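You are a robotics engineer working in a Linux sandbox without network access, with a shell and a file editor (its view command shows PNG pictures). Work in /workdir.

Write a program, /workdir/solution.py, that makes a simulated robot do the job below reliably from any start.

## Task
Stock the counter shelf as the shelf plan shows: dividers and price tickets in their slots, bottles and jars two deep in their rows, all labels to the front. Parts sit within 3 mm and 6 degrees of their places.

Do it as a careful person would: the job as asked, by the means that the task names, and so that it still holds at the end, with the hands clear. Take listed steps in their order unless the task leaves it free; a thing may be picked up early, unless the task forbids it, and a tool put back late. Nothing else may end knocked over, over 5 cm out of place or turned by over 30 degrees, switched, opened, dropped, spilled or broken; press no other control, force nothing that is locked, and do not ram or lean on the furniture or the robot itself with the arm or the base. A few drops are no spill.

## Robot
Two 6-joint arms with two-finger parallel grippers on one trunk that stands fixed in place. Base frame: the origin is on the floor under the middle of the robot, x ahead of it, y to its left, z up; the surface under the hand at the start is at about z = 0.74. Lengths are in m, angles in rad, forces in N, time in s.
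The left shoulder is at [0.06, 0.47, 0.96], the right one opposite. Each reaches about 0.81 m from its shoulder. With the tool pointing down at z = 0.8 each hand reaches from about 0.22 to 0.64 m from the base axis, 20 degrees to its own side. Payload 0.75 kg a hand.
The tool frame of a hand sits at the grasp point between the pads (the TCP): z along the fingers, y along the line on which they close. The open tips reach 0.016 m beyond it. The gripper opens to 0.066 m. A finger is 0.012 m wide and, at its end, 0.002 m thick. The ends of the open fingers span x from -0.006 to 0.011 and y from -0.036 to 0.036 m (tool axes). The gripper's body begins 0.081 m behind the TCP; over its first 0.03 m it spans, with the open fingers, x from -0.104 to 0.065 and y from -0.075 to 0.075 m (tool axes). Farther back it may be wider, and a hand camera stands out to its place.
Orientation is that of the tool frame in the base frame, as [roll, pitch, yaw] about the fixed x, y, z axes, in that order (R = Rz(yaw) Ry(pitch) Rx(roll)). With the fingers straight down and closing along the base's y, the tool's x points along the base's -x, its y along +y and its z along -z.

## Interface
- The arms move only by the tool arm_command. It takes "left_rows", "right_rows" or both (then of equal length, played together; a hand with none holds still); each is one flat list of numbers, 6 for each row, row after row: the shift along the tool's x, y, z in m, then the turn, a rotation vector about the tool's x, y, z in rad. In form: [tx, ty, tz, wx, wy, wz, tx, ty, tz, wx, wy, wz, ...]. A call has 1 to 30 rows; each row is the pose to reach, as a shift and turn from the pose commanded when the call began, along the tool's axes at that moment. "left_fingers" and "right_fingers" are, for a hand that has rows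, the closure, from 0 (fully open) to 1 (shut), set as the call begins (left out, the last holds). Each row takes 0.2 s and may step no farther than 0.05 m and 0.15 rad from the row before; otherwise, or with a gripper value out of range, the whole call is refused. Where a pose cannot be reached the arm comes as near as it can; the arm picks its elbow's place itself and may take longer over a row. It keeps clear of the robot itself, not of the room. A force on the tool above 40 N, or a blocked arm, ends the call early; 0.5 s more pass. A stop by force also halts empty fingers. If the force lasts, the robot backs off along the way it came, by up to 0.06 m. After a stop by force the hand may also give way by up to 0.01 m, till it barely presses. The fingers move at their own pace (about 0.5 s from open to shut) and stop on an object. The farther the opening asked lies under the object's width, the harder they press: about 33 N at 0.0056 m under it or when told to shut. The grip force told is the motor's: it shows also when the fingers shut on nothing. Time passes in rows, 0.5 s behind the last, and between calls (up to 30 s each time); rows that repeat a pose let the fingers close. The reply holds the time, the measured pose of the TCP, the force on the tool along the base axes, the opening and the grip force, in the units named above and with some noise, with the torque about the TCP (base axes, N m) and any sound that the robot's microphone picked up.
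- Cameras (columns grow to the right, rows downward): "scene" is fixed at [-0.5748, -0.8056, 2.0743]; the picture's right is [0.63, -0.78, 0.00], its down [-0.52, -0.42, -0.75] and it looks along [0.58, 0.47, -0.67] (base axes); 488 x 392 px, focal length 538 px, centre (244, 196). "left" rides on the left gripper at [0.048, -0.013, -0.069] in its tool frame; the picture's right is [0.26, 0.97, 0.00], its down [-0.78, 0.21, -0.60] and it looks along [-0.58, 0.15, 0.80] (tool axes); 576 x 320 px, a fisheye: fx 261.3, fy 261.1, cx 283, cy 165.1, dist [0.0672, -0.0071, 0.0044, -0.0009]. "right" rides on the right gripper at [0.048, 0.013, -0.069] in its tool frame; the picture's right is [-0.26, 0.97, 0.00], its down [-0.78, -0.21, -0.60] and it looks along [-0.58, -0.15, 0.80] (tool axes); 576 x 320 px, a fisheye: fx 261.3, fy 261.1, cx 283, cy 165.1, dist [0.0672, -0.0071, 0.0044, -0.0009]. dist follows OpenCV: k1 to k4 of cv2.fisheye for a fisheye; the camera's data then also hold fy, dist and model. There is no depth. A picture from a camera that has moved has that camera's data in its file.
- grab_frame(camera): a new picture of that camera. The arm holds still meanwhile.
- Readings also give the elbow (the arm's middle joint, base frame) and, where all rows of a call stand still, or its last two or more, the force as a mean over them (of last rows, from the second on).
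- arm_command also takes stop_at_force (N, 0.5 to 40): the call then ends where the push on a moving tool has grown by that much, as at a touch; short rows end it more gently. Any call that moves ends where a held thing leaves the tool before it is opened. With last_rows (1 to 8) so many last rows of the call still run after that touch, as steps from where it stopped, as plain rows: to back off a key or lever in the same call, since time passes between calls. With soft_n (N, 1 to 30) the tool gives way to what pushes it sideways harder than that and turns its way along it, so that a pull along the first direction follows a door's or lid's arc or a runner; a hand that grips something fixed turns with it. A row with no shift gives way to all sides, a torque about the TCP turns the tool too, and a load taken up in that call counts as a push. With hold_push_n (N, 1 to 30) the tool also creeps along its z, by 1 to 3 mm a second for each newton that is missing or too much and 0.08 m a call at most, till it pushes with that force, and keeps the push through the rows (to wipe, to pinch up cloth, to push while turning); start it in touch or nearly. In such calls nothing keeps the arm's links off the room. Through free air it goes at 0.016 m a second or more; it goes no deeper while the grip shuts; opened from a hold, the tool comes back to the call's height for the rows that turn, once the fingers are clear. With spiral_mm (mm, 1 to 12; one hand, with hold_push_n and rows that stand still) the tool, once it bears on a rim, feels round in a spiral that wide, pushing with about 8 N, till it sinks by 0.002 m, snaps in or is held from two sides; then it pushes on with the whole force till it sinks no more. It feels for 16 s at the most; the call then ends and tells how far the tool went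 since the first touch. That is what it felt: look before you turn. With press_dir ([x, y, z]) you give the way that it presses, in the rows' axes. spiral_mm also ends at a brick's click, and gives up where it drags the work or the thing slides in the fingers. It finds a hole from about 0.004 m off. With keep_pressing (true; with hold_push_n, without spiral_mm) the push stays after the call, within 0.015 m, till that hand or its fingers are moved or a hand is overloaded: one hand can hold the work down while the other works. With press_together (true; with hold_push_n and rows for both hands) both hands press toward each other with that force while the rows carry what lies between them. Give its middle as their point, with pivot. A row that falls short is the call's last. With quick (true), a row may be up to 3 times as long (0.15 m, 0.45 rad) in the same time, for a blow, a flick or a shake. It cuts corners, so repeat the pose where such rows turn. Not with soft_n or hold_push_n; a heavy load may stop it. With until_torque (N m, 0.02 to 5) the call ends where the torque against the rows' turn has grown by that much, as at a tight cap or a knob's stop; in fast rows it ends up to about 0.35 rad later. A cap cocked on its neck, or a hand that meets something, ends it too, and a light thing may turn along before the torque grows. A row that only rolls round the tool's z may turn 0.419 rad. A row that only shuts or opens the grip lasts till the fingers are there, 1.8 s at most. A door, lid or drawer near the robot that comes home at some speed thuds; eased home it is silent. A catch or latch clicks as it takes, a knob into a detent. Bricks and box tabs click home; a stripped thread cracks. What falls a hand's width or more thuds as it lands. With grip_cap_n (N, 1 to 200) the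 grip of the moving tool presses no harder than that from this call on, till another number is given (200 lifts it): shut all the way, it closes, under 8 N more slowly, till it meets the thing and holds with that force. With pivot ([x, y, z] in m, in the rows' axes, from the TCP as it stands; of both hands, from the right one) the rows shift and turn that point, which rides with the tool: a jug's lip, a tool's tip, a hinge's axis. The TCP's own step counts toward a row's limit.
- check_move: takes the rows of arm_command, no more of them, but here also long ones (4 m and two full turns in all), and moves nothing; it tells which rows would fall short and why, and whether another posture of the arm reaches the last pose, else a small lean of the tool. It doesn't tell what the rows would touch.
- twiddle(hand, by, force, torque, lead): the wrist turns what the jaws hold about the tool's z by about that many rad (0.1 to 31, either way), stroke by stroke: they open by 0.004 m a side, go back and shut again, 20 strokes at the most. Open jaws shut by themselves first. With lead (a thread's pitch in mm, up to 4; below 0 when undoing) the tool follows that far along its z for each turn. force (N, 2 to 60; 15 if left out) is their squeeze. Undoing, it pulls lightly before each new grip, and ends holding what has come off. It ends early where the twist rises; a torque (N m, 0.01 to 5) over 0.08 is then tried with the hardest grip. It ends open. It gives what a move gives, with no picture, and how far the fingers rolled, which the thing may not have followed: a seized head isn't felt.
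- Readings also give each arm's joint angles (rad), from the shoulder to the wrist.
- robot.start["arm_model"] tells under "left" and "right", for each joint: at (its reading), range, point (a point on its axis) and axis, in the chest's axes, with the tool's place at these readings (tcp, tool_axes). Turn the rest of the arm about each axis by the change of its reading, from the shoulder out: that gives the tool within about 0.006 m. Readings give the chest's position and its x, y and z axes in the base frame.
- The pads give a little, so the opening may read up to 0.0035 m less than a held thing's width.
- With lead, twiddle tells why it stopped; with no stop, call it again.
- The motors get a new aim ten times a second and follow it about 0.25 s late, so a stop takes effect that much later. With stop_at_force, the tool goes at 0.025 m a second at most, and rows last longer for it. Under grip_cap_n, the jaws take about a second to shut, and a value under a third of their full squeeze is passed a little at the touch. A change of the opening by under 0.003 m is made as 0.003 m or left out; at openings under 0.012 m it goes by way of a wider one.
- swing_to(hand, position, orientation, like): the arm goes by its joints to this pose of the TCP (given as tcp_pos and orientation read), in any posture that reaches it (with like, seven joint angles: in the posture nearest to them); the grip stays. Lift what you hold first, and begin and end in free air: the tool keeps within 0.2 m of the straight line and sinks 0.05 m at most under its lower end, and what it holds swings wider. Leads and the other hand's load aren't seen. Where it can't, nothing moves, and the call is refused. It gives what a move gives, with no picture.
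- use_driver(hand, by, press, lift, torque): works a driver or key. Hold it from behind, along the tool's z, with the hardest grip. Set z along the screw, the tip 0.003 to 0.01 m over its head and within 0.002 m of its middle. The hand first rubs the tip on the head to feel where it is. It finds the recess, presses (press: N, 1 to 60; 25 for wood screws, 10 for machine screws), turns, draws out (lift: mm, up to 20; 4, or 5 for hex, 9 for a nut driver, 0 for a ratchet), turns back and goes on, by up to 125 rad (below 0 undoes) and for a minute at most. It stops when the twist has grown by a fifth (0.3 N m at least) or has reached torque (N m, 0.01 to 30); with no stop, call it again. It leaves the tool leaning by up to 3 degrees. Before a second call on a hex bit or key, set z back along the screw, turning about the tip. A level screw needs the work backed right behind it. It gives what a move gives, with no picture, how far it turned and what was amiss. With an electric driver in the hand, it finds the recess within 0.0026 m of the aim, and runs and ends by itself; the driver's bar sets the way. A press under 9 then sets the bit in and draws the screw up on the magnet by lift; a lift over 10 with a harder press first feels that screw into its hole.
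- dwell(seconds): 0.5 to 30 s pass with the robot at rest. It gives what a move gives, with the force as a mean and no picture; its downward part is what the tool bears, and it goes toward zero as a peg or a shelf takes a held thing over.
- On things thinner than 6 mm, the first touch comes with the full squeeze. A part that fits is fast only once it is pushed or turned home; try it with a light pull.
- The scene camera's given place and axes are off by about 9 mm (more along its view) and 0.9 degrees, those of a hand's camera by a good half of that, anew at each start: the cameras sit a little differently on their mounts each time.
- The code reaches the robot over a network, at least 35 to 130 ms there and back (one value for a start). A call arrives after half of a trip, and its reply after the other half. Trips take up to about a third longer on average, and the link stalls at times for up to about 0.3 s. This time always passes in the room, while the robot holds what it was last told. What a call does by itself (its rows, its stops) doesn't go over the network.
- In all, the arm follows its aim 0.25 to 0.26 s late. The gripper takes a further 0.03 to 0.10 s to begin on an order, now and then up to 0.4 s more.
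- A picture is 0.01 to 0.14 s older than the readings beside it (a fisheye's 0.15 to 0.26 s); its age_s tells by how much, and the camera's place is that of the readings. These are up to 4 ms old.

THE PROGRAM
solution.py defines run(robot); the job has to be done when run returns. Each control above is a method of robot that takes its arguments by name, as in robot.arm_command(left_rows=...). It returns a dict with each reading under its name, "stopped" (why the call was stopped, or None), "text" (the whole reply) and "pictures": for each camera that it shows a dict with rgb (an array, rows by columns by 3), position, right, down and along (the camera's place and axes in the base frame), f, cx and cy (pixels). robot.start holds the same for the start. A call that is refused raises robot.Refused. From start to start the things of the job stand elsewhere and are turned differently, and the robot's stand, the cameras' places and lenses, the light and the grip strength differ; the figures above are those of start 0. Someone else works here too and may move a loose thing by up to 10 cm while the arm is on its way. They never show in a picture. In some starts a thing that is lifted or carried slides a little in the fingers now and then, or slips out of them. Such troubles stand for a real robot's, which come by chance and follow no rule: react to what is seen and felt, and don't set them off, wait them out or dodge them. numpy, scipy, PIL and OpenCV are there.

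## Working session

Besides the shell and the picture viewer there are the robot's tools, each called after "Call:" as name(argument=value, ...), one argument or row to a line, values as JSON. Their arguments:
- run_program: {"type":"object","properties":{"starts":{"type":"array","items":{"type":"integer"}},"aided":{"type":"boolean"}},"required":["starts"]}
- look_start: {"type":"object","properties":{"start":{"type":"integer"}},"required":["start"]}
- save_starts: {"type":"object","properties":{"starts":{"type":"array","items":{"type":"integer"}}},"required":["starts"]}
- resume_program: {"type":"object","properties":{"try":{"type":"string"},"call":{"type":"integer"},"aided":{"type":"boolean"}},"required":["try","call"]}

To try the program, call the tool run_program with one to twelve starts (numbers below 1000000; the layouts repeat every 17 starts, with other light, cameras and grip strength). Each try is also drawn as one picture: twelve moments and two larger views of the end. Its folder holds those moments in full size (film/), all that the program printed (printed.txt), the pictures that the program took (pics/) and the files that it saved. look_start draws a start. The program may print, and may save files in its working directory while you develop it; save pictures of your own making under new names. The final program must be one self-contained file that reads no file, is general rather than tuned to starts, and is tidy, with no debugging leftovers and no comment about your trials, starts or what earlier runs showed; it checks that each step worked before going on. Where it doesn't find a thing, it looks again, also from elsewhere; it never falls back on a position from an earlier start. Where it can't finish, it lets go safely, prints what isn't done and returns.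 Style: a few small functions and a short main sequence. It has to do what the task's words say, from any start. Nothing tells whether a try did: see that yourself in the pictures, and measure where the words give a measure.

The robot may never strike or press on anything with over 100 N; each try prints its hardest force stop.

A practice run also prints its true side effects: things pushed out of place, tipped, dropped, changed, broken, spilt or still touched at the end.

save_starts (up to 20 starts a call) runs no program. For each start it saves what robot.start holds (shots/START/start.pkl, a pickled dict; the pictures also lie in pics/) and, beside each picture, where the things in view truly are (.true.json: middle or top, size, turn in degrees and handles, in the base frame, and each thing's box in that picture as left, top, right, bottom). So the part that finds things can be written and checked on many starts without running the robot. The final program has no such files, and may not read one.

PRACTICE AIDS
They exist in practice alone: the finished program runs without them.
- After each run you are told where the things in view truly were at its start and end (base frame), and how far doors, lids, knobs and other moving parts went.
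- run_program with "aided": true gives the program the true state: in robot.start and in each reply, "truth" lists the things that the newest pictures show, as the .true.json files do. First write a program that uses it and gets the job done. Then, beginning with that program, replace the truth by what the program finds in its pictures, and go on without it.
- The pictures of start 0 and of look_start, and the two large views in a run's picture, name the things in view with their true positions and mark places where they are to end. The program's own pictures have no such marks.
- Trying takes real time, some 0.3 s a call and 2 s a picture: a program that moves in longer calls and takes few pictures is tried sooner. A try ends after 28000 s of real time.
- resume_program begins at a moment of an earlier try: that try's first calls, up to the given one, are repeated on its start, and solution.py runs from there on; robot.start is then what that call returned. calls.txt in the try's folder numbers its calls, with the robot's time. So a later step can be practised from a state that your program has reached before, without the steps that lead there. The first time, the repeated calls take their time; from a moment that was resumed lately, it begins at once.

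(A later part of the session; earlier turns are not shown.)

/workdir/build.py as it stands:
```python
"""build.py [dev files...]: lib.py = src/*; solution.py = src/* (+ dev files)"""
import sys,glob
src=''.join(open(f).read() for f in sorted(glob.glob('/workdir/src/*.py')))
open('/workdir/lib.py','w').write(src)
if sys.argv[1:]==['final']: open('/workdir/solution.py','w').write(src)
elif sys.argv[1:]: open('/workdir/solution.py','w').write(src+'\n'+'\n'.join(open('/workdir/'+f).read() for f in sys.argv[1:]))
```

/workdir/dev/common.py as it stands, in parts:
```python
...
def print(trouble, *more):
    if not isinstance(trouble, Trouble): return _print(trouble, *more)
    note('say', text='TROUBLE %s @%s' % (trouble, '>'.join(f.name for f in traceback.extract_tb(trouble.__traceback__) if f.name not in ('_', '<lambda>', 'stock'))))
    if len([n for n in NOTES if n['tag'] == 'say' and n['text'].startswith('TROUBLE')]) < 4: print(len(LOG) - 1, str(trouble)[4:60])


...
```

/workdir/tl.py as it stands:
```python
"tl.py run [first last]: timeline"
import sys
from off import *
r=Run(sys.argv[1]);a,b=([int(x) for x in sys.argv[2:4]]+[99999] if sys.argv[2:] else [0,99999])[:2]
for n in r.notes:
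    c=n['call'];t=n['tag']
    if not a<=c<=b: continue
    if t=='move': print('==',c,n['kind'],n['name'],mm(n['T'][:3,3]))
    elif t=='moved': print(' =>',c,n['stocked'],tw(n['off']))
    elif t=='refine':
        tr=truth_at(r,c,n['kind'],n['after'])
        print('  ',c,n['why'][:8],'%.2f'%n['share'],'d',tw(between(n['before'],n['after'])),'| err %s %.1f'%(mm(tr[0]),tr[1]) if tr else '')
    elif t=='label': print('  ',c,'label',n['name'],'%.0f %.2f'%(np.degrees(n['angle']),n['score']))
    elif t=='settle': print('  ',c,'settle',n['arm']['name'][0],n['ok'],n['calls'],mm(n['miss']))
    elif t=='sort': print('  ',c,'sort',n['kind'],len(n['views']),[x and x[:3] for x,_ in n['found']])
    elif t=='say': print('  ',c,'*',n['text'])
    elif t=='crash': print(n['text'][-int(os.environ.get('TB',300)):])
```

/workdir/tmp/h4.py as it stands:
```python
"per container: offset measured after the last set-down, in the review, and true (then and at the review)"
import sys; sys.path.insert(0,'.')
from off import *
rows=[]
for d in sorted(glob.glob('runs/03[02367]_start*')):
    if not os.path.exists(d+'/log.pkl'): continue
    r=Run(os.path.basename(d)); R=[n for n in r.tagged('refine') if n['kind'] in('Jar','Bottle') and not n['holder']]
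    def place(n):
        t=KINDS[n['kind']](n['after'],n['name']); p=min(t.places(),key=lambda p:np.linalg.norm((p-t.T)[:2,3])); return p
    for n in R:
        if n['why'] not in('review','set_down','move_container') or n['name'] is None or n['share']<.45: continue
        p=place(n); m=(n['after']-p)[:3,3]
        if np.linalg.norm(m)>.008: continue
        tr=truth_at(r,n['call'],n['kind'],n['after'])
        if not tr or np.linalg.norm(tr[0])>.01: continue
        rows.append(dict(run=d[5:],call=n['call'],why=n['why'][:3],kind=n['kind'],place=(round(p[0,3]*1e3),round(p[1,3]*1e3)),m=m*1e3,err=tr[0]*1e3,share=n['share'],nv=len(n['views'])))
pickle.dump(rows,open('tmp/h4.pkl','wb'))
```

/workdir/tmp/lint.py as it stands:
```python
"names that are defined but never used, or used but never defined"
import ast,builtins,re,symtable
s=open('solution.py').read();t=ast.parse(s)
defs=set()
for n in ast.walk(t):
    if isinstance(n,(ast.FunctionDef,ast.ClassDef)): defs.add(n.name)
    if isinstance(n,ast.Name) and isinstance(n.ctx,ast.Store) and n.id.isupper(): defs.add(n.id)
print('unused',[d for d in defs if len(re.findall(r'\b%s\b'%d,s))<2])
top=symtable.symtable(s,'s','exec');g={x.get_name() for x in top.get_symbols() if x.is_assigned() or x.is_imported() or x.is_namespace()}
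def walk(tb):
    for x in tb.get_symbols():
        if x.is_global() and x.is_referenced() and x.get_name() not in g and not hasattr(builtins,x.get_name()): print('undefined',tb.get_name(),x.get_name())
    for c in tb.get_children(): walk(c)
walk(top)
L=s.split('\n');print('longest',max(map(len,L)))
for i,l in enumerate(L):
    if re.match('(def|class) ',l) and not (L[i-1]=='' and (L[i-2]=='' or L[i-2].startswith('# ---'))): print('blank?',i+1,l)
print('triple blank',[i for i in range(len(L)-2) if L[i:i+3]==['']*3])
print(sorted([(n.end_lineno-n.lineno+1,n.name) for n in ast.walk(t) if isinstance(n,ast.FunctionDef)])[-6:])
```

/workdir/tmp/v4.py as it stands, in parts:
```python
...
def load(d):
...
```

Call:
run_program(
  starts=[292,294,284,285,286,287,288,282,283,281],
  aided=true,
)

```text
start 292: the program ran to its end; ended at 2039 s after 863 calls; force stops 0; side effects: none; picture: runs/039_start292/film.png
truly, at the start (base frame, m): shelf divider middle [0.418, 0.458, 0.778], turned 0.0 degrees; shelf divider middle [0.417, 0.42, 0.778], turned 0.0 degrees; shelf divider middle [0.417, 0.382, 0.778], turned 0.0 degrees; shelf divider middle [0.417, 0.344, 0.778], turned 0.0 degrees; herb price ticket middle [0.308, 0.169, 0.772], turned -75.0 degrees; cheese price ticket middle [0.329, 0.088, 0.772], turned -75.0 degrees; coriander price ticket middle [0.35, 0.008, 0.772], turned -75.0 degrees; tandoori price ticket middle [0.371, -0.072, 0.772], turned -75.0 degrees; coriander sauce bottle middle [0.565, 0.456, 0.842], turned -63.0 degrees; coriander sauce bottle middle [0.555, 0.381, 0.842], turned -108.0 degrees; coriander sauce bottle middle [0.64, 0.446, 0.842], turned -148.0 degrees; coriander sauce bottle middle [0.63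, 0.371, 0.842], turned -78.0 degrees; herb dip jar middle [0.407, -0.211, 0.788], turned -139.0 degrees; tandoori dip jar middle [0.379, -0.29, 0.788], turned -94.0 degrees; cheese dip jar middle [0.487, -0.238, 0.788], turned -69.0 degrees; herb dip jar middle [0.459, -0.318, 0.788], turned -104.0 degrees
truly, at the end (base frame, m): shelf divider middle [0.52, 0.035, 0.788], turned 0.0 degrees; shelf divider middle [0.52, -0.045, 0.788], turned 180.0 degrees; shelf divider middle [0.52, 0.115, 0.788], turned 0.0 degrees; shelf divider middle [0.52, 0.195, 0.788], turned 0.0 degrees; herb price ticket middle [0.44, -0.004, 0.794], turned -90.0 degrees; cheese price ticket middle [0.44, -0.084, 0.794], turned -90.0 degrees; coriander price ticket middle [0.44, 0.195, 0.794], turned -90.0 degrees; tandoori price ticket middle [0.44, 0.075, 0.794], turned -90.0 degrees; coriander sauce bottle middle [0.555, 0.236, 0.868], turned -90.0 degrees; coriander sauce bottle middle [0.554, 0.156, 0.868], turned -91.0 degrees; coriander sauce bottle middle [0.487, 0.234, 0.868], turned -91.0 degrees; coriander sauce bottle middle [0.485, 0.154, 0.868], turned -90.0 degrees; herb dip jar middle [0.556, -0.005, 0.814], turned -90.0 degrees; tandoori dip jar middle [0.555, 0.075, 0.814], turned -90.0 degrees; cheese dip jar middle [0.556, -0.084, 0.814], turned -90.0 degrees; herb dip jar middle [0.486, -0.005, 0.814], turned -90.0 degrees
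D+ D+ D+ D+ T+ T+ T+ T+ B+ B- B+ B- B+ B+ J- J- J+ J+ J+ J+ J+ J- J+

start 294: the program ran to its end; ended at 1638 s after 683 calls; force stops 0; side effects: none; picture: runs/039_start294/film.png
truly, at the start (base frame, m): shelf divider middle [0.359, 0.473, 0.778], turned 14.0 degrees; shelf divider middle [0.368, 0.436, 0.778], turned 14.0 degrees; shelf divider middle [0.377, 0.399, 0.778], turned 14.0 degrees; shelf divider middle [0.386, 0.362, 0.778], turned 14.0 degrees; herb price ticket middle [0.331, 0.188, 0.772], turned -96.0 degrees; cheese price ticket middle [0.323, 0.105, 0.772], turned -96.0 degrees; coriander price ticket middle [0.314, 0.023, 0.772], turned -96.0 degrees; tandoori price ticket middle [0.306, -0.06, 0.772], turned -96.0 degrees; coriander sauce bottle middle [0.576, 0.44, 0.842], turned -78.0 degrees; coriander sauce bottle middle [0.546, 0.37, 0.842], turned -123.0 degrees; coriander sauce bottle middle [0.646, 0.41, 0.842], turned -163.0 degrees; coriander sauce bottle middle [0.616, 0.34, 0.842], turned -93.0 degrees; herb dip jar middle [0.382, -0.301, 0.788], turned -99.0 degrees; tandoori dip jar middle [0.412, -0.379, 0.788], turned -54.0 degrees; cheese dip jar middle [0.462, -0.27, 0.788], turned -29.0 degrees; herb dip jar middle [0.492, -0.349, 0.788], turned -64.0 degrees
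truly, at the end (base frame, m): shelf divider middle [0.52, 0.195, 0.788], turned -180.0 degrees; shelf divider middle [0.52, 0.115, 0.788], turned -180.0 degrees; shelf divider middle [0.52, 0.035, 0.788], turned 180.0 degrees; shelf divider middle [0.52, -0.045, 0.788], turned 0.0 degrees; herb price ticket middle [0.44, -0.005, 0.794], turned -90.0 degrees; cheese price ticket middle [0.44, -0.085, 0.794], turned -90.0 degrees; coriander price ticket middle [0.44, 0.195, 0.794], turned -90.0 degrees; tandoori price ticket middle [0.44, 0.075, 0.794], turned -90.0 degrees; coriander sauce bottle middle [0.555, 0.234, 0.868], turned -91.0 degrees; coriander sauce bottle middle [0.555, 0.154, 0.868], turned -90.0 degrees; coriander sauce bottle middle [0.485, 0.234, 0.868], turned -88.0 degrees; coriander sauce bottle middle [0.485, 0.156, 0.868], turned -89.0 degrees; herb dip jar middle [0.556, -0.005, 0.814], turned -89.0 degrees; tandoori dip jar middle [0.555, 0.075, 0.814], turned -90.0 degrees; cheese dip jar middle [0.556, -0.085, 0.814], turned -90.0 degrees; herb dip jar middle [0.485, -0.004, 0.814], turned -90.0 degrees
413 left arm has stopped: stopped in row 6 (left hand): the 
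D+ D+ D+ D+ T+ T+ T+ T+ B+ B+ B+ B- B+ J+ J+ J+ J+ J+ J+

start 284: the program ran to its end; ended at 1865 s after 740 calls; force stops 0; side effects: none; picture: runs/039_start284/film.png
truly, at the start (base frame, m): shelf divider middle [0.457, 0.368, 0.778], turned -6.0 degrees; shelf divider middle [0.454, 0.33, 0.778], turned -6.0 degrees; shelf divider middle [0.45, 0.293, 0.778], turned -6.0 degrees; shelf divider middle [0.446, 0.255, 0.778], turned -6.0 degrees; herb price ticket middle [0.385, 0.125, 0.772], turned -97.0 degrees; cheese price ticket middle [0.375, 0.043, 0.772], turned -97.0 degrees; coriander price ticket middle [0.365, -0.039, 0.772], turned -97.0 degrees; tandoori price ticket middle [0.355, -0.122, 0.772], turned -97.0 degrees; coriander sauce bottle middle [0.638, 0.324, 0.842], turned -71.0 degrees; coriander sauce bottle middle [0.617, 0.251, 0.842], turned -116.0 degrees; coriander sauce bottle middle [0.711, 0.303, 0.842], turned -156.0 degrees; coriander sauce bottle middle [0.69, 0.23, 0.842], turned -86.0 degrees; herb dip jar middle [0.421, -0.321, 0.788], turned -142.0 degrees; tandoori dip jar middle [0.389, -0.399, 0.788], turned -97.0 degrees; cheese dip jar middle [0.5, -0.354, 0.788], turned -72.0 degrees; herb dip jar middle [0.468, -0.432, 0.788], turned -107.0 degrees
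truly, at the end (base frame, m): shelf divider middle [0.57, -0.145, 0.788], turned -180.0 degrees; shelf divider middle [0.57, -0.065, 0.788], turned -180.0 degrees; shelf divider middle [0.57, 0.015, 0.788], turned 0.0 degrees; shelf divider middle [0.57, 0.095, 0.788], turned 0.0 degrees; herb price ticket middle [0.49, -0.105, 0.794], turned -90.0 degrees; cheese price ticket middle [0.49, -0.185, 0.794], turned -90.0 degrees; coriander price ticket middle [0.49, 0.095, 0.794], turned -90.0 degrees; tandoori price ticket middle [0.49, -0.025, 0.794], turned -90.0 degrees; coriander sauce bottle middle [0.606, 0.136, 0.868], turned -90.0 degrees; coriander sauce bottle middle [0.606, 0.055, 0.868], turned -90.0 degrees; coriander sauce bottle middle [0.535, 0.135, 0.868], turned -89.0 degrees; coriander sauce bottle middle [0.535, 0.055, 0.868], turned -89.0 degrees; herb dip jar middle [0.605, -0.105, 0.814], turned -90.0 degrees; tandoori dip jar middle [0.605, -0.025, 0.814], turned -91.0 degrees; cheese dip jar middle [0.605, -0.185, 0.814], turned -90.0 degrees; herb dip jar middle [0.534, -0.105, 0.814], turned -90.0 degrees
D+ D+ D+ D+ T+ T+ T+ T+ B+ B+ B- B+ B- B+ J+ J+ J+ J+ J+ J+

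start 285: the program ran to its end; ended at 1783 s after 729 calls; force stops 0; side effects: none; picture: runs/039_start285/film.png
truly, at the start (base frame, m): shelf divider middle [0.366, 0.268, 0.778], turned 9.0 degrees; shelf divider middle [0.372, 0.231, 0.778], turned 9.0 degrees; shelf divider middle [0.378, 0.193, 0.778], turned 9.0 degrees; shelf divider middle [0.384, 0.156, 0.778], turned 9.0 degrees; herb price ticket middle [0.309, 0.054, 0.772], turned -92.0 degrees; cheese price ticket middle [0.307, -0.029, 0.772], turned -92.0 degrees; coriander price ticket middle [0.305, -0.112, 0.772], turned -92.0 degrees; tandoori price ticket middle [0.302, -0.195, 0.772], turned -92.0 degrees; coriander sauce bottle middle [0.611, 0.285, 0.842], turned -71.0 degrees; coriander sauce bottle middle [0.59, 0.212, 0.842], turned -116.0 degrees; coriander sauce bottle middle [0.684, 0.264, 0.842], turned -156.0 degrees; coriander sauce bottle middle [0.662, 0.191, 0.842], turned -86.0 degrees; herb dip jar middle [0.466, -0.373, 0.788], turned -141.0 degrees; tandoori dip jar middle [0.436, -0.451, 0.788], turned -96.0 degrees; cheese dip jar middle [0.546, -0.403, 0.788], turned -71.0 degrees; herb dip jar middle [0.516, -0.482, 0.788], turned -106.0 degrees
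truly, at the end (base frame, m): shelf divider middle [0.52, 0.045, 0.788], turned 0.0 degrees; shelf divider middle [0.52, -0.035, 0.788], turned 0.0 degrees; shelf divider middle [0.52, -0.115, 0.788], turned -180.0 degrees; shelf divider middle [0.52, -0.195, 0.788], turned -180.0 degrees; herb price ticket middle [0.44, -0.155, 0.794], turned -90.0 degrees; cheese price ticket middle [0.44, -0.235, 0.794], turned -90.0 degrees; coriander price ticket middle [0.44, 0.045, 0.794], turned -90.0 degrees; tandoori price ticket middle [0.44, -0.075, 0.794], turned -90.0 degrees; coriander sauce bottle middle [0.556, 0.085, 0.868], turned -91.0 degrees; coriander sauce bottle middle [0.555, 0.005, 0.868], turned -90.0 degrees; coriander sauce bottle middle [0.484, 0.085, 0.868], turned -89.0 degrees; coriander sauce bottle middle [0.486, 0.006, 0.868], turned -90.0 degrees; herb dip jar middle [0.556, -0.155, 0.814], turned -90.0 degrees; tandoori dip jar middle [0.555, -0.075, 0.814], turned -90.0 degrees; cheese dip jar middle [0.555, -0.235, 0.814], turned -90.0 degrees; herb dip jar middle [0.485, -0.154, 0.814], turned -91.0 degrees
134 left arm has stopped: stopped in row 8 (left hand): the 
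D+ D+ D- D+ D+ T+ T+ T+ T+ B+ B+ B+ B- B+ J+ J+ J+ J+ J+ J+

start 286: the program ran to its end; ended at 2101 s after 846 calls; force stops 0; side effects: none; picture: runs/039_start286/film.png
truly, at the start (base frame, m): shelf divider middle [0.429, 0.357, 0.778], turned -23.0 degrees; shelf divider middle [0.414, 0.322, 0.778], turned -23.0 degrees; shelf divider middle [0.399, 0.287, 0.778], turned -23.0 degrees; shelf divider middle [0.384, 0.252, 0.778], turned -23.0 degrees; herb price ticket middle [0.356, 0.114, 0.772], turned -83.0 degrees; cheese price ticket middle [0.366, 0.031, 0.772], turned -83.0 degrees; coriander price ticket middle [0.376, -0.051, 0.772], turned -83.0 degrees; tandoori price ticket middle [0.386, -0.134, 0.772], turned -83.0 degrees; coriander sauce bottle middle [0.642, 0.346, 0.842], turned -68.0 degrees; coriander sauce bottle middle [0.625, 0.272, 0.842], turned -113.0 degrees; coriander sauce bottle middle [0.716, 0.329, 0.842], turned -153.0 degrees; coriander sauce bottle middle [0.699, 0.255, 0.842], turned -83.0 degrees; herb dip jar middle [0.356, -0.365, 0.788], turned -110.0 degrees; tandoori dip jar middle [0.371, -0.448, 0.788], turned -65.0 degrees; cheese dip jar middle [0.44, -0.35, 0.788], turned -40.0 degrees; herb dip jar middle [0.455, -0.432, 0.788], turned -75.0 degrees
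truly, at the end (base frame, m): shelf divider middle [0.52, -0.145, 0.788], turned 180.0 degrees; shelf divider middle [0.52, -0.065, 0.788], turned 180.0 degrees; shelf divider middle [0.52, 0.015, 0.788], turned -180.0 degrees; shelf divider middle [0.52, 0.095, 0.788], turned -180.0 degrees; herb price ticket middle [0.44, -0.105, 0.794], turned -90.0 degrees; cheese price ticket middle [0.44, -0.185, 0.794], turned -90.0 degrees; coriander price ticket middle [0.44, 0.095, 0.794], turned -90.0 degrees; tandoori price ticket middle [0.44, -0.025, 0.794], turned -90.0 degrees; coriander sauce bottle middle [0.556, 0.137, 0.868], turned -90.0 degrees; coriander sauce bottle middle [0.556, 0.057, 0.868], turned -90.0 degrees; coriander sauce bottle middle [0.485, 0.136, 0.868], turned -90.0 degrees; coriander sauce bottle middle [0.484, 0.054, 0.868], turned -90.0 degrees; herb dip jar middle [0.555, -0.105, 0.814], turned -90.0 degrees; tandoori dip jar middle [0.555, -0.025, 0.814], turned -90.0 degrees; cheese dip jar middle [0.554, -0.184, 0.814], turned -90.0 degrees; herb dip jar middle [0.485, -0.105, 0.814], turned -92.0 degrees
D+ D+ D+ D+ T+ T+ T+ T+ B+ B- B+ B- B+ B- B- B+ J+ J+ J+ J+ J+ J+

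start 287: the program ran to its end; ended at 1869 s after 766 calls; force stops 0; side effects: none; picture: runs/039_start287/film.png
truly, at the start (base frame, m): shelf divider middle [0.343, 0.463, 0.778], turned 2.0 degrees; shelf divider middle [0.344, 0.425, 0.778], turned 2.0 degrees; shelf divider middle [0.346, 0.387, 0.778], turned 2.0 degrees; shelf divider middle [0.347, 0.349, 0.778], turned 2.0 degrees; herb price ticket middle [0.319, 0.151, 0.772], turned -76.0 degrees; cheese price ticket middle [0.34, 0.071, 0.772], turned -76.0 degrees; coriander price ticket middle [0.361, -0.009, 0.772], turned -76.0 degrees; tandoori price ticket middle [0.381, -0.09, 0.772], turned -76.0 degrees; coriander sauce bottle middle [0.503, 0.432, 0.842], turned -53.0 degrees; coriander sauce bottle middle [0.506, 0.356, 0.842], turned -98.0 degrees; coriander sauce bottle middle [0.579, 0.435, 0.842], turned -138.0 degrees; coriander sauce bottle middle [0.582, 0.359, 0.842], turned -68.0 degrees; herb dip jar middle [0.415, -0.23, 0.788], turned -122.0 degrees; tandoori dip jar middle [0.413, -0.314, 0.788], turned -77.0 degrees; cheese dip jar middle [0.5, -0.232, 0.788], turned -52.0 degrees; herb dip jar middle [0.498, -0.316, 0.788], turned -87.0 degrees
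truly, at the end (base frame, m): shelf divider middle [0.52, 0.195, 0.788], turned 0.0 degrees; shelf divider middle [0.52, 0.115, 0.788], turned -180.0 degrees; shelf divider middle [0.52, 0.035, 0.788], turned 0.0 degrees; shelf divider middle [0.52, -0.044, 0.788], turned -180.0 degrees; herb price ticket middle [0.44, -0.005, 0.794], turned -90.0 degrees; cheese price ticket middle [0.44, -0.084, 0.794], turned -90.0 degrees; coriander price ticket middle [0.44, 0.195, 0.794], turned -90.0 degrees; tandoori price ticket middle [0.44, 0.075, 0.794], turned -90.0 degrees; coriander sauce bottle middle [0.556, 0.155, 0.868], turned -91.0 degrees; coriander sauce bottle middle [0.556, 0.236, 0.868], turned -90.0 degrees; coriander sauce bottle middle [0.485, 0.157, 0.868], turned -90.0 degrees; coriander sauce bottle middle [0.487, 0.236, 0.868], turned -91.0 degrees; herb dip jar middle [0.555, -0.005, 0.814], turned -91.0 degrees; tandoori dip jar middle [0.555, 0.076, 0.814], turned -90.0 degrees; cheese dip jar middle [0.555, -0.085, 0.814], turned -91.0 degrees; herb dip jar middle [0.485, -0.005, 0.814], turned -90.0 degrees
162 divider is not seen where it should be
666 right arm has stopped: stopped in row 10 (right hand): t
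D+ D+ D+ D- D+ T+ T+ T+ T+ B+ B- B+ B+ B+ J+ J+ J+ J+ J- J+ J+

start 288: the program ran to its end; ended at 1855 s after 763 calls; force stops 0; side effects: none; picture: runs/039_start288/film.png
truly, at the start (base frame, m): shelf divider middle [0.346, 0.282, 0.778], turned -3.0 degrees; shelf divider middle [0.344, 0.244, 0.778], turned -3.0 degrees; shelf divider middle [0.343, 0.207, 0.778], turned -3.0 degrees; shelf divider middle [0.341, 0.169, 0.778], turned -3.0 degrees; herb price ticket middle [0.327, 0.082, 0.772], turned -87.0 degrees; cheese price ticket middle [0.332, -0.001, 0.772], turned -87.0 degrees; coriander price ticket middle [0.337, -0.084, 0.772], turned -87.0 degrees; tandoori price ticket middle [0.342, -0.167, 0.772], turned -87.0 degrees; coriander sauce bottle middle [0.5, 0.302, 0.842], turned -50.0 degrees; coriander sauce bottle middle [0.507, 0.226, 0.842], turned -95.0 degrees; coriander sauce bottle middle [0.576, 0.309, 0.842], turned -135.0 degrees; coriander sauce bottle middle [0.582, 0.233, 0.842], turned -65.0 degrees; herb dip jar middle [0.324, -0.418, 0.788], turned -105.0 degrees; tandoori dip jar middle [0.346, -0.499, 0.788], turned -60.0 degrees; cheese dip jar middle [0.406, -0.396, 0.788], turned -35.0 degrees; herb dip jar middle [0.428, -0.477, 0.788], turned -70.0 degrees
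truly, at the end (base frame, m): shelf divider middle [0.52, -0.195, 0.788], turned -180.0 degrees; shelf divider middle [0.52, -0.115, 0.788], turned -180.0 degrees; shelf divider middle [0.52, -0.035, 0.788], turned 0.0 degrees; shelf divider middle [0.52, 0.045, 0.788], turned 180.0 degrees; herb price ticket middle [0.44, -0.155, 0.794], turned -91.0 degrees; cheese price ticket middle [0.44, -0.235, 0.794], turned -90.0 degrees; coriander price ticket middle [0.44, 0.045, 0.794], turned -90.0 degrees; tandoori price ticket middle [0.44, -0.075, 0.794], turned -90.0 degrees; coriander sauce bottle middle [0.555, 0.005, 0.868], turned -91.0 degrees; coriander sauce bottle middle [0.554, 0.085, 0.868], turned -89.0 degrees; coriander sauce bottle middle [0.485, 0.006, 0.868], turned -90.0 degrees; coriander sauce bottle middle [0.485, 0.083, 0.868], turned -90.0 degrees; herb dip jar middle [0.555, -0.156, 0.814], turned -90.0 degrees; tandoori dip jar middle [0.556, -0.075, 0.814], turned -90.0 degrees; cheese dip jar middle [0.556, -0.234, 0.814], turned -89.0 degrees; herb dip jar middle [0.486, -0.156, 0.814], turned -90.0 degrees
D+ D+ D+ D+ T+ T+ T+ T+ B+ B+ B+ B- B+ J+ J+ J+ J+ J+ J+

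start 282: the program ran to its end; ended at 2756 s after 1111 calls; force stops 0; side effects: none; picture: runs/039_start282/film.png
truly, at the start (base frame, m): shelf divider middle [0.477, 0.423, 0.778], turned -16.0 degrees; shelf divider middle [0.466, 0.387, 0.778], turned -16.0 degrees; shelf divider middle [0.455, 0.35, 0.778], turned -16.0 degrees; shelf divider middle [0.445, 0.314, 0.778], turned -16.0 degrees; herb price ticket middle [0.444, 0.184, 0.772], turned -87.0 degrees; cheese price ticket middle [0.449, 0.102, 0.772], turned -87.0 degrees; coriander price ticket middle [0.454, 0.019, 0.772], turned -87.0 degrees; tandoori price ticket middle [0.459, -0.064, 0.772], turned -87.0 degrees; coriander sauce bottle middle [0.748, 0.378, 0.842], turned -58.0 degrees; coriander sauce bottle middle [0.744, 0.302, 0.842], turned -103.0 degrees; coriander sauce bottle middle [0.824, 0.374, 0.842], turned -143.0 degrees; coriander sauce bottle middle [0.82, 0.298, 0.842], turned -73.0 degrees; herb dip jar middle [0.486, -0.253, 0.788], turned -127.0 degrees; tandoori dip jar middle [0.476, -0.337, 0.788], turned -82.0 degrees; cheese dip jar middle [0.57, -0.264, 0.788], turned -57.0 degrees; herb dip jar middle [0.56, -0.347, 0.788], turned -92.0 degrees
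truly, at the end (base frame, m): shelf divider middle [0.62, -0.095, 0.788], turned 180.0 degrees; shelf divider middle [0.62, -0.015, 0.788], turned 180.0 degrees; shelf divider middle [0.62, 0.065, 0.788], turned 0.0 degrees; shelf divider middle [0.62, 0.145, 0.788], turned -180.0 degrees; herb price ticket middle [0.54, -0.055, 0.794], turned -90.0 degrees; cheese price ticket middle [0.54, -0.135, 0.794], turned -90.0 degrees; coriander price ticket middle [0.54, 0.145, 0.794], turned -90.0 degrees; tandoori price ticket middle [0.54, 0.025, 0.794], turned -90.0 degrees; coriander sauce bottle middle [0.657, 0.185, 0.868], turned -91.0 degrees; coriander sauce bottle middle [0.655, 0.104, 0.868], turned -88.0 degrees; coriander sauce bottle middle [0.585, 0.185, 0.868], turned -90.0 degrees; coriander sauce bottle middle [0.585, 0.106, 0.868], turned -89.0 degrees; herb dip jar middle [0.654, -0.054, 0.814], turned -91.0 degrees; tandoori dip jar middle [0.655, 0.023, 0.814], turned -90.0 degrees; cheese dip jar middle [0.655, -0.135, 0.814], turned -91.0 degrees; herb dip jar middle [0.585, -0.056, 0.814], turned -90.0 degrees
108 divider is not seen where it should be
241 right arm has stopped: out of reach
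D+ D- D+ D+ D- D+ T+ T+ T+ T+ B+ B- B- B- B+ B- B- B- B- B+ B- B- B- B+ J+ J+ J+ J+ J+ J+ J+

start 283: the program ran to its end; ended at 2414 s after 946 calls; force stops 0; side effects: none; picture: runs/039_start283/film.png
truly, at the start (base frame, m): shelf divider middle [0.54, 0.442, 0.778], turned -1.0 degrees; shelf divider middle [0.54, 0.404, 0.778], turned -1.0 degrees; shelf divider middle [0.54, 0.366, 0.778], turned -1.0 degrees; shelf divider middle [0.539, 0.328, 0.778], turned -1.0 degrees; herb price ticket middle [0.467, 0.182, 0.772], turned -92.0 degrees; cheese price ticket middle [0.463, 0.099, 0.772], turned -92.0 degrees; coriander price ticket middle [0.459, 0.016, 0.772], turned -92.0 degrees; tandoori price ticket middle [0.456, -0.067, 0.772], turned -92.0 degrees; coriander sauce bottle middle [0.711, 0.402, 0.842], turned -76.0 degrees; coriander sauce bottle middle [0.684, 0.331, 0.842], turned -121.0 degrees; coriander sauce bottle middle [0.782, 0.375, 0.842], turned -161.0 degrees; coriander sauce bottle middle [0.755, 0.304, 0.842], turned -91.0 degrees; herb dip jar middle [0.497, -0.273, 0.788], turned -136.0 degrees; tandoori dip jar middle [0.473, -0.353, 0.788], turned -91.0 degrees; cheese dip jar middle [0.578, -0.296, 0.788], turned -66.0 degrees; herb dip jar middle [0.555, -0.377, 0.788], turned -101.0 degrees
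truly, at the end (base frame, m): shelf divider middle [0.62, -0.095, 0.788], turned 180.0 degrees; shelf divider middle [0.62, 0.065, 0.788], turned 0.0 degrees; shelf divider middle [0.62, -0.015, 0.788], turned 180.0 degrees; shelf divider middle [0.62, 0.145, 0.788], turned 0.0 degrees; herb price ticket middle [0.54, -0.055, 0.794], turned -90.0 degrees; cheese price ticket middle [0.54, -0.135, 0.794], turned -90.0 degrees; coriander price ticket middle [0.54, 0.145, 0.794], turned -90.0 degrees; tandoori price ticket middle [0.54, 0.025, 0.794], turned -90.0 degrees; coriander sauce bottle middle [0.656, 0.185, 0.868], turned -91.0 degrees; coriander sauce bottle middle [0.656, 0.105, 0.868], turned -90.0 degrees; coriander sauce bottle middle [0.585, 0.185, 0.868], turned -88.0 degrees; coriander sauce bottle middle [0.584, 0.104, 0.868], turned -90.0 degrees; herb dip jar middle [0.655, -0.056, 0.814], turned -90.0 degrees; tandoori dip jar middle [0.655, 0.023, 0.814], turned -93.0 degrees; cheese dip jar middle [0.654, -0.135, 0.814], turned -89.0 degrees; herb dip jar middle [0.584, -0.055, 0.814], turned -90.0 degrees
D+ D+ D+ D+ T+ T+ T+ T+ B- B- B+ B- B+ B- B- B+ B- B+ J- J+ J+ J+ J+ J+ J+ J+ J+

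start 281: the program ran to its end; ended at 1812 s after 747 calls; force stops 0; side effects: none; picture: runs/039_start281/film.png
truly, at the start (base frame, m): shelf divider middle [0.404, 0.447, 0.778], turned -34.0 degrees; shelf divider middle [0.383, 0.415, 0.778], turned -34.0 degrees; shelf divider middle [0.362, 0.384, 0.778], turned -34.0 degrees; shelf divider middle [0.34, 0.352, 0.778], turned -34.0 degrees; herb price ticket middle [0.313, 0.167, 0.772], turned -81.0 degrees; cheese price ticket middle [0.327, 0.085, 0.772], turned -81.0 degrees; coriander price ticket middle [0.34, 0.003, 0.772], turned -81.0 degrees; tandoori price ticket middle [0.354, -0.079, 0.772], turned -81.0 degrees; coriander sauce bottle middle [0.605, 0.353, 0.842], turned -20.0 degrees; coriander sauce bottle middle [0.649, 0.291, 0.842], turned -65.0 degrees; coriander sauce bottle middle [0.667, 0.397, 0.842], turned -105.0 degrees; coriander sauce bottle middle [0.711, 0.335, 0.842], turned -35.0 degrees; herb dip jar middle [0.385, -0.204, 0.788], turned -143.0 degrees; tandoori dip jar middle [0.352, -0.281, 0.788], turned -98.0 degrees; cheese dip jar middle [0.463, -0.237, 0.788], turned -73.0 degrees; herb dip jar middle [0.431, -0.314, 0.788], turned -108.0 degrees
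truly, at the end (base frame, m): shelf divider middle [0.52, -0.045, 0.788], turned 0.0 degrees; shelf divider middle [0.52, 0.035, 0.788], turned -180.0 degrees; shelf divider middle [0.52, 0.115, 0.788], turned 180.0 degrees; shelf divider middle [0.52, 0.195, 0.788], turned 180.0 degrees; herb price ticket middle [0.44, -0.005, 0.794], turned -90.0 degrees; cheese price ticket middle [0.44, -0.085, 0.794], turned -90.0 degrees; coriander price ticket middle [0.44, 0.195, 0.794], turned -90.0 degrees; tandoori price ticket middle [0.44, 0.075, 0.794], turned -90.0 degrees; coriander sauce bottle middle [0.555, 0.154, 0.868], turned -92.0 degrees; coriander sauce bottle middle [0.555, 0.236, 0.868], turned -91.0 degrees; coriander sauce bottle middle [0.484, 0.155, 0.868], turned -89.0 degrees; coriander sauce bottle middle [0.486, 0.235, 0.868], turned -90.0 degrees; herb dip jar middle [0.553, -0.006, 0.814], turned -91.0 degrees; tandoori dip jar middle [0.556, 0.075, 0.814], turned -90.0 degrees; cheese dip jar middle [0.554, -0.085, 0.814], turned -90.0 degrees; herb dip jar middle [0.486, -0.004, 0.814], turned -90.0 degrees
305 left arm has stopped: stopped in row 8 (left hand): the 
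D+ D+ D+ D+ T+ T+ T+ T+ B- B+ B+ B+ B- B- B+ J+ J+ J+ J+ J+ J+
```

```bash
cd /workdir && export OMP_NUM_THREADS=1 OPENBLAS_NUM_THREADS=1; for s in 281 282 283 284 285 286 287 288 292 294; do python3 tl.py 039_start$s | grep TROUBLE | sed "s/^ */$s /; s/the commanded pose is now the measured one//" | cut -c1-260; done; python3 tl.py 039_start285 122 165 | cut -c1-130; echo; python3 tl.py 039_start281 292 330 | cut -c1-130
```

```text
281 305 * TROUBLE the left arm has stopped: stopped in row 8 (left hand): the held thing left the tool;  @move_container>pick>rise>follow>send
282 108 * TROUBLE the divider is not seen where it should be @move_plate>pick>take>refine>best_pose
282 241 * TROUBLE the right arm has stopped: out of reach @move_plate>hand_over>take>line>follow>send
285 134 * TROUBLE the left arm has stopped: stopped in row 8 (left hand): the held thing left the tool;  @move_plate>pick>rise>follow>send
287 162 * TROUBLE the divider is not seen where it should be @move_plate>pick>take>refine>best_pose
287 666 * TROUBLE the right arm has stopped: stopped in row 10 (right hand): the held thing left the tool;  @move_container>pick>rise>follow>send
294 413 * TROUBLE the left arm has stopped: stopped in row 6 (left hand): the held thing left the tool;  @move_container>pick>rise>follow>send
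   124 insert 0.77 d 1.5 1.3 -0.9/0.2 1.0 0.3 | err -0.6 -0.3 0.7 0.1
 => 124 True -0.3 -0.5 0.7/0.4 0.1 0.1
== 124 Divider None -52.5 268.3 808.9
   124 * pick l tilt 25 heading 8 cam over
   129 take 0.80 d 0.8 0.2 -0.3/0.2 -0.0 -0.2 | err 0.2 -0.6 -1.4 0.1
   132 settle l True 2 0.9 0.3 0.2
 => 134 False -141.0 148.0 23.0/-0.7 -0.1 8.6
   134 * TROUBLE the left arm has stopped: stopped in row 8 (left hand): the held thing left the tool; the commanded pose is now t
   142 sort Divider 1 [None]
   144 sort Divider 2 [None, None]
   146 sort Divider 3 [None, None]
== 146 Divider None -51.7 267.7 809.4
   146 * pick l tilt 20 heading 7 cam over
   149 take 0.82 d 2.2 -0.1 -0.2/0.6 0.0 -0.3 | err 1.5 -0.1 -0.8 0.1
   152 settle l True 2 -0.3 1.6 0.2
   160 inspect 0.82 d -1.7 0.0 -4.9/0.0 -0.6 0.0 | err 0.2 -0.4 1.3 0.0
   165 settle r True 1 0.2 0.6 0.2

   293 insert 0.72 d -0.5 0.3 -0.9/0.0 0.5 -0.0 | err 0.5 0.3 -0.4 -0.1
 => 293 True -0.4 0.6 -0.4/0.2 -0.3 -0.1
== 293 Bottle coriander 175.1 278.4 940.6
   297 look_clo 0.83 d 0.3 -0.1 -0.3/0.0 -0.0 -0.0 | err 0.4 0.3 0.2 20.0
   297 label coriander -18 0.88
   297 * pick l tilt 40 heading 2 cam under
   300 take 0.87 d -0.6 0.3 0.6/0.0 -0.0 0.0 | err -0.1 0.8 0.8 2.0
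   303 settle l True 2 -0.0 0.8 1.1
 => 305 False -119.9 51.1 13.9/0.8 -0.3 72.1
   305 * TROUBLE the left arm has stopped: stopped in row 8 (left hand): the held thing left the tool; the commanded pose is now t
   313 sort Bottle 1 ['cor', 'cor', 'cor', 'cor']
   315 sort Bottle 2 ['cor', 'cor', 'cor', 'cor']
   317 sort Bottle 3 ['cor', 'cor', 'cor', 'cor']
== 317 Bottle coriander 174.2 280.4 940.2
   319 look_clo 0.91 d -0.3 -0.4 0.1/0.0 -0.0 0.0 | err -0.1 0.1 0.3 23.0
   319 label coriander -21 0.92
   319 * pick l tilt 40 heading 49 cam over
   322 take 0.86 d -0.2 0.1 -0.2/-0.0 -0.0 -0.0 | err -0.2 0.2 0.1 2.0
   324 settle l True 1 -0.7 -0.7 -0.9
```

```bash
cd /workdir && export OMP_NUM_THREADS=1 OPENBLAS_NUM_THREADS=1; sed "s/03\[02367\]/039/; s/('review','set_down','move_container')/('measure',)/" tmp/h4.py > tmp/h4b.py && python3 tmp/h4b.py && python3 - <<'E'
import pickle,numpy as np
np.set_printoptions(precision=2,suppress=True,linewidth=200,floatmode='fixed',sign=' ')
rows=pickle.load(open('/workdir/tmp/h4.pkl','rb'))
for early in 1,0:
    print('right after set-down' if early else 'review')
    for k in 'Bottle','Jar':
        R=[r for r in rows if r['kind']==k and (r['nv']<=4)==early];e=np.array([r['err'] for r in R]);t=np.array([r['m']-r['err'] for r in R])
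        print(k,len(R),'err mean',e.mean(0),'sd',e.std(0),'max',np.hypot(*e[:,:2].T).max().round(2),'true max',np.hypot(*t[:,:2].T).max().round(2))
E
```

```text
right after set-down
Bottle 56 err mean [-0.42 -0.29  0.58] sd [ 0.48  0.47  0.17] max 1.64 true max 3.2
Jar 41 err mean [-0.19  0.02  0.84] sd [ 0.33  0.34  0.25] max 1.08 true max 2.86
review
Bottle 48 err mean [-0.33 -0.31  0.59] sd [ 0.43  0.48  0.27] max 1.45 true max 2.21
Jar 48 err mean [-0.32 -0.07  0.92] sd [ 0.34  0.34  0.30] max 1.05 true max 2.19
```

```bash
cd /workdir && export OMP_NUM_THREADS=1 OPENBLAS_NUM_THREADS=1 && python3 build.py && python3 build.py final && python3 tmp/lint.py; cp solution.py tmp/final_040.py; wc solution.py; diff tmp/final_038.py tmp/final_040.py; ls
```

```text
unused ['__str__', 'run']
longest 162
triple blank []
[(25, 'calibrate'), (25, 'face'), (25, 'move_container'), (25, 'plan_standing_up'), (28, 'slide_in'), (39, 'plan_container')]
  2042  13629 106638 solution.py
1868a1869,1888
> def overviews(scene, arm):
>     """Pictures of this arm's half of the shelf, from several sides."""
>     views, marks = [], lattice((0, DEPTH / 2, DEPTH), np.linspace(-.06, .19, 6) * arm.side, (.82, .9))
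>     scene.park(arm.other)
>     for toward in (-.7, 0, 1), (0, 0, 1), (-.3, .8 * arm.side, 1), (-1, -.5 * arm.side, .8):
>         if arm.face(marks, toward, .24, scene.obstacles(arm)):
>             views.append(scene.anchored(arm.look()))
>     return views
> 
> 
> def measure(scene, thing, views):
>     """Fit a thing on the shelf afresh and read its label again, if enough of it shows."""
>     put = thing.T
>     if sum(len(thing.visible_edges(view, put, UNDERFOOT + scene.goods(thing))) for view in views) > 30:
>         refine(scene, thing, views)
>         if isinstance(thing, Container):
>             thing.label_read &= thing.off(put) < 1.4
>             read_label(scene, thing, views)
> 
> 
1888c1908,1909
<     """Take a bottle or a jar one move toward its place. Tells whether it stands there as well as the arms can stand it."""
---
>     """Take a bottle or a jar one move toward its place. Tells whether it stands there as well as the arms can stand it;
>     that is measured at once, since its neighbours will hem it in."""
1907c1928,1930
<     thing.tries += thing.off(next_place(scene, thing)) < 2
---
>     if thing.off(next_place(scene, thing)) < 2:
>         thing.tries += 1
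>         measure(scene, thing, overviews(scene, scene.arms[0 if thing.T[1, 3] > .04 else 1]))
1984,1991c2007,2008
<     """Look over the shelf from several sides; what is not well in its place has to be stocked again."""
<     views = []
<     for arm in scene.arms:
<         scene.park(arm.other)
<         marks = lattice((0, DEPTH / 2, DEPTH), np.linspace(-.06, .19, 6) * arm.side, (.82, .9))
<         for toward in (-.7, 0, 1), (0, 0, 1), (-.3, .8 * arm.side, 1), (-1, -.5 * arm.side, .8):
<             if arm.face(marks, toward, .24, scene.obstacles(arm)):
<                 views.append(scene.anchored(arm.look()))
---
>     """Look over the whole shelf; what is not well in its place has to be stocked again."""
>     views = [view for arm in scene.arms for view in overviews(scene, arm)]
1993,1994c2010
<         put = thing.T
<         if thing.stocked and sum(len(thing.visible_edges(view, put, UNDERFOOT + scene.goods(thing))) for view in views) > 30:
---
>         if thing.stocked:
1996,1999c2012
<                 refine(scene, thing, views)
<                 if isinstance(thing, Container):
<                     thing.label_read = thing.off(put) < 1.4
<                     read_label(scene, thing, views)
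---
>                 measure(scene, thing, views)
build.py
cam.py
dev
ex1.py
ex2.py
ex3.py
kin.py
lib.py
mlib.py
mont.py
off.py
ov.py
pics
plot.py
runs
shots
solution.py
src
start0
tl.py
tmp
vis.py
```

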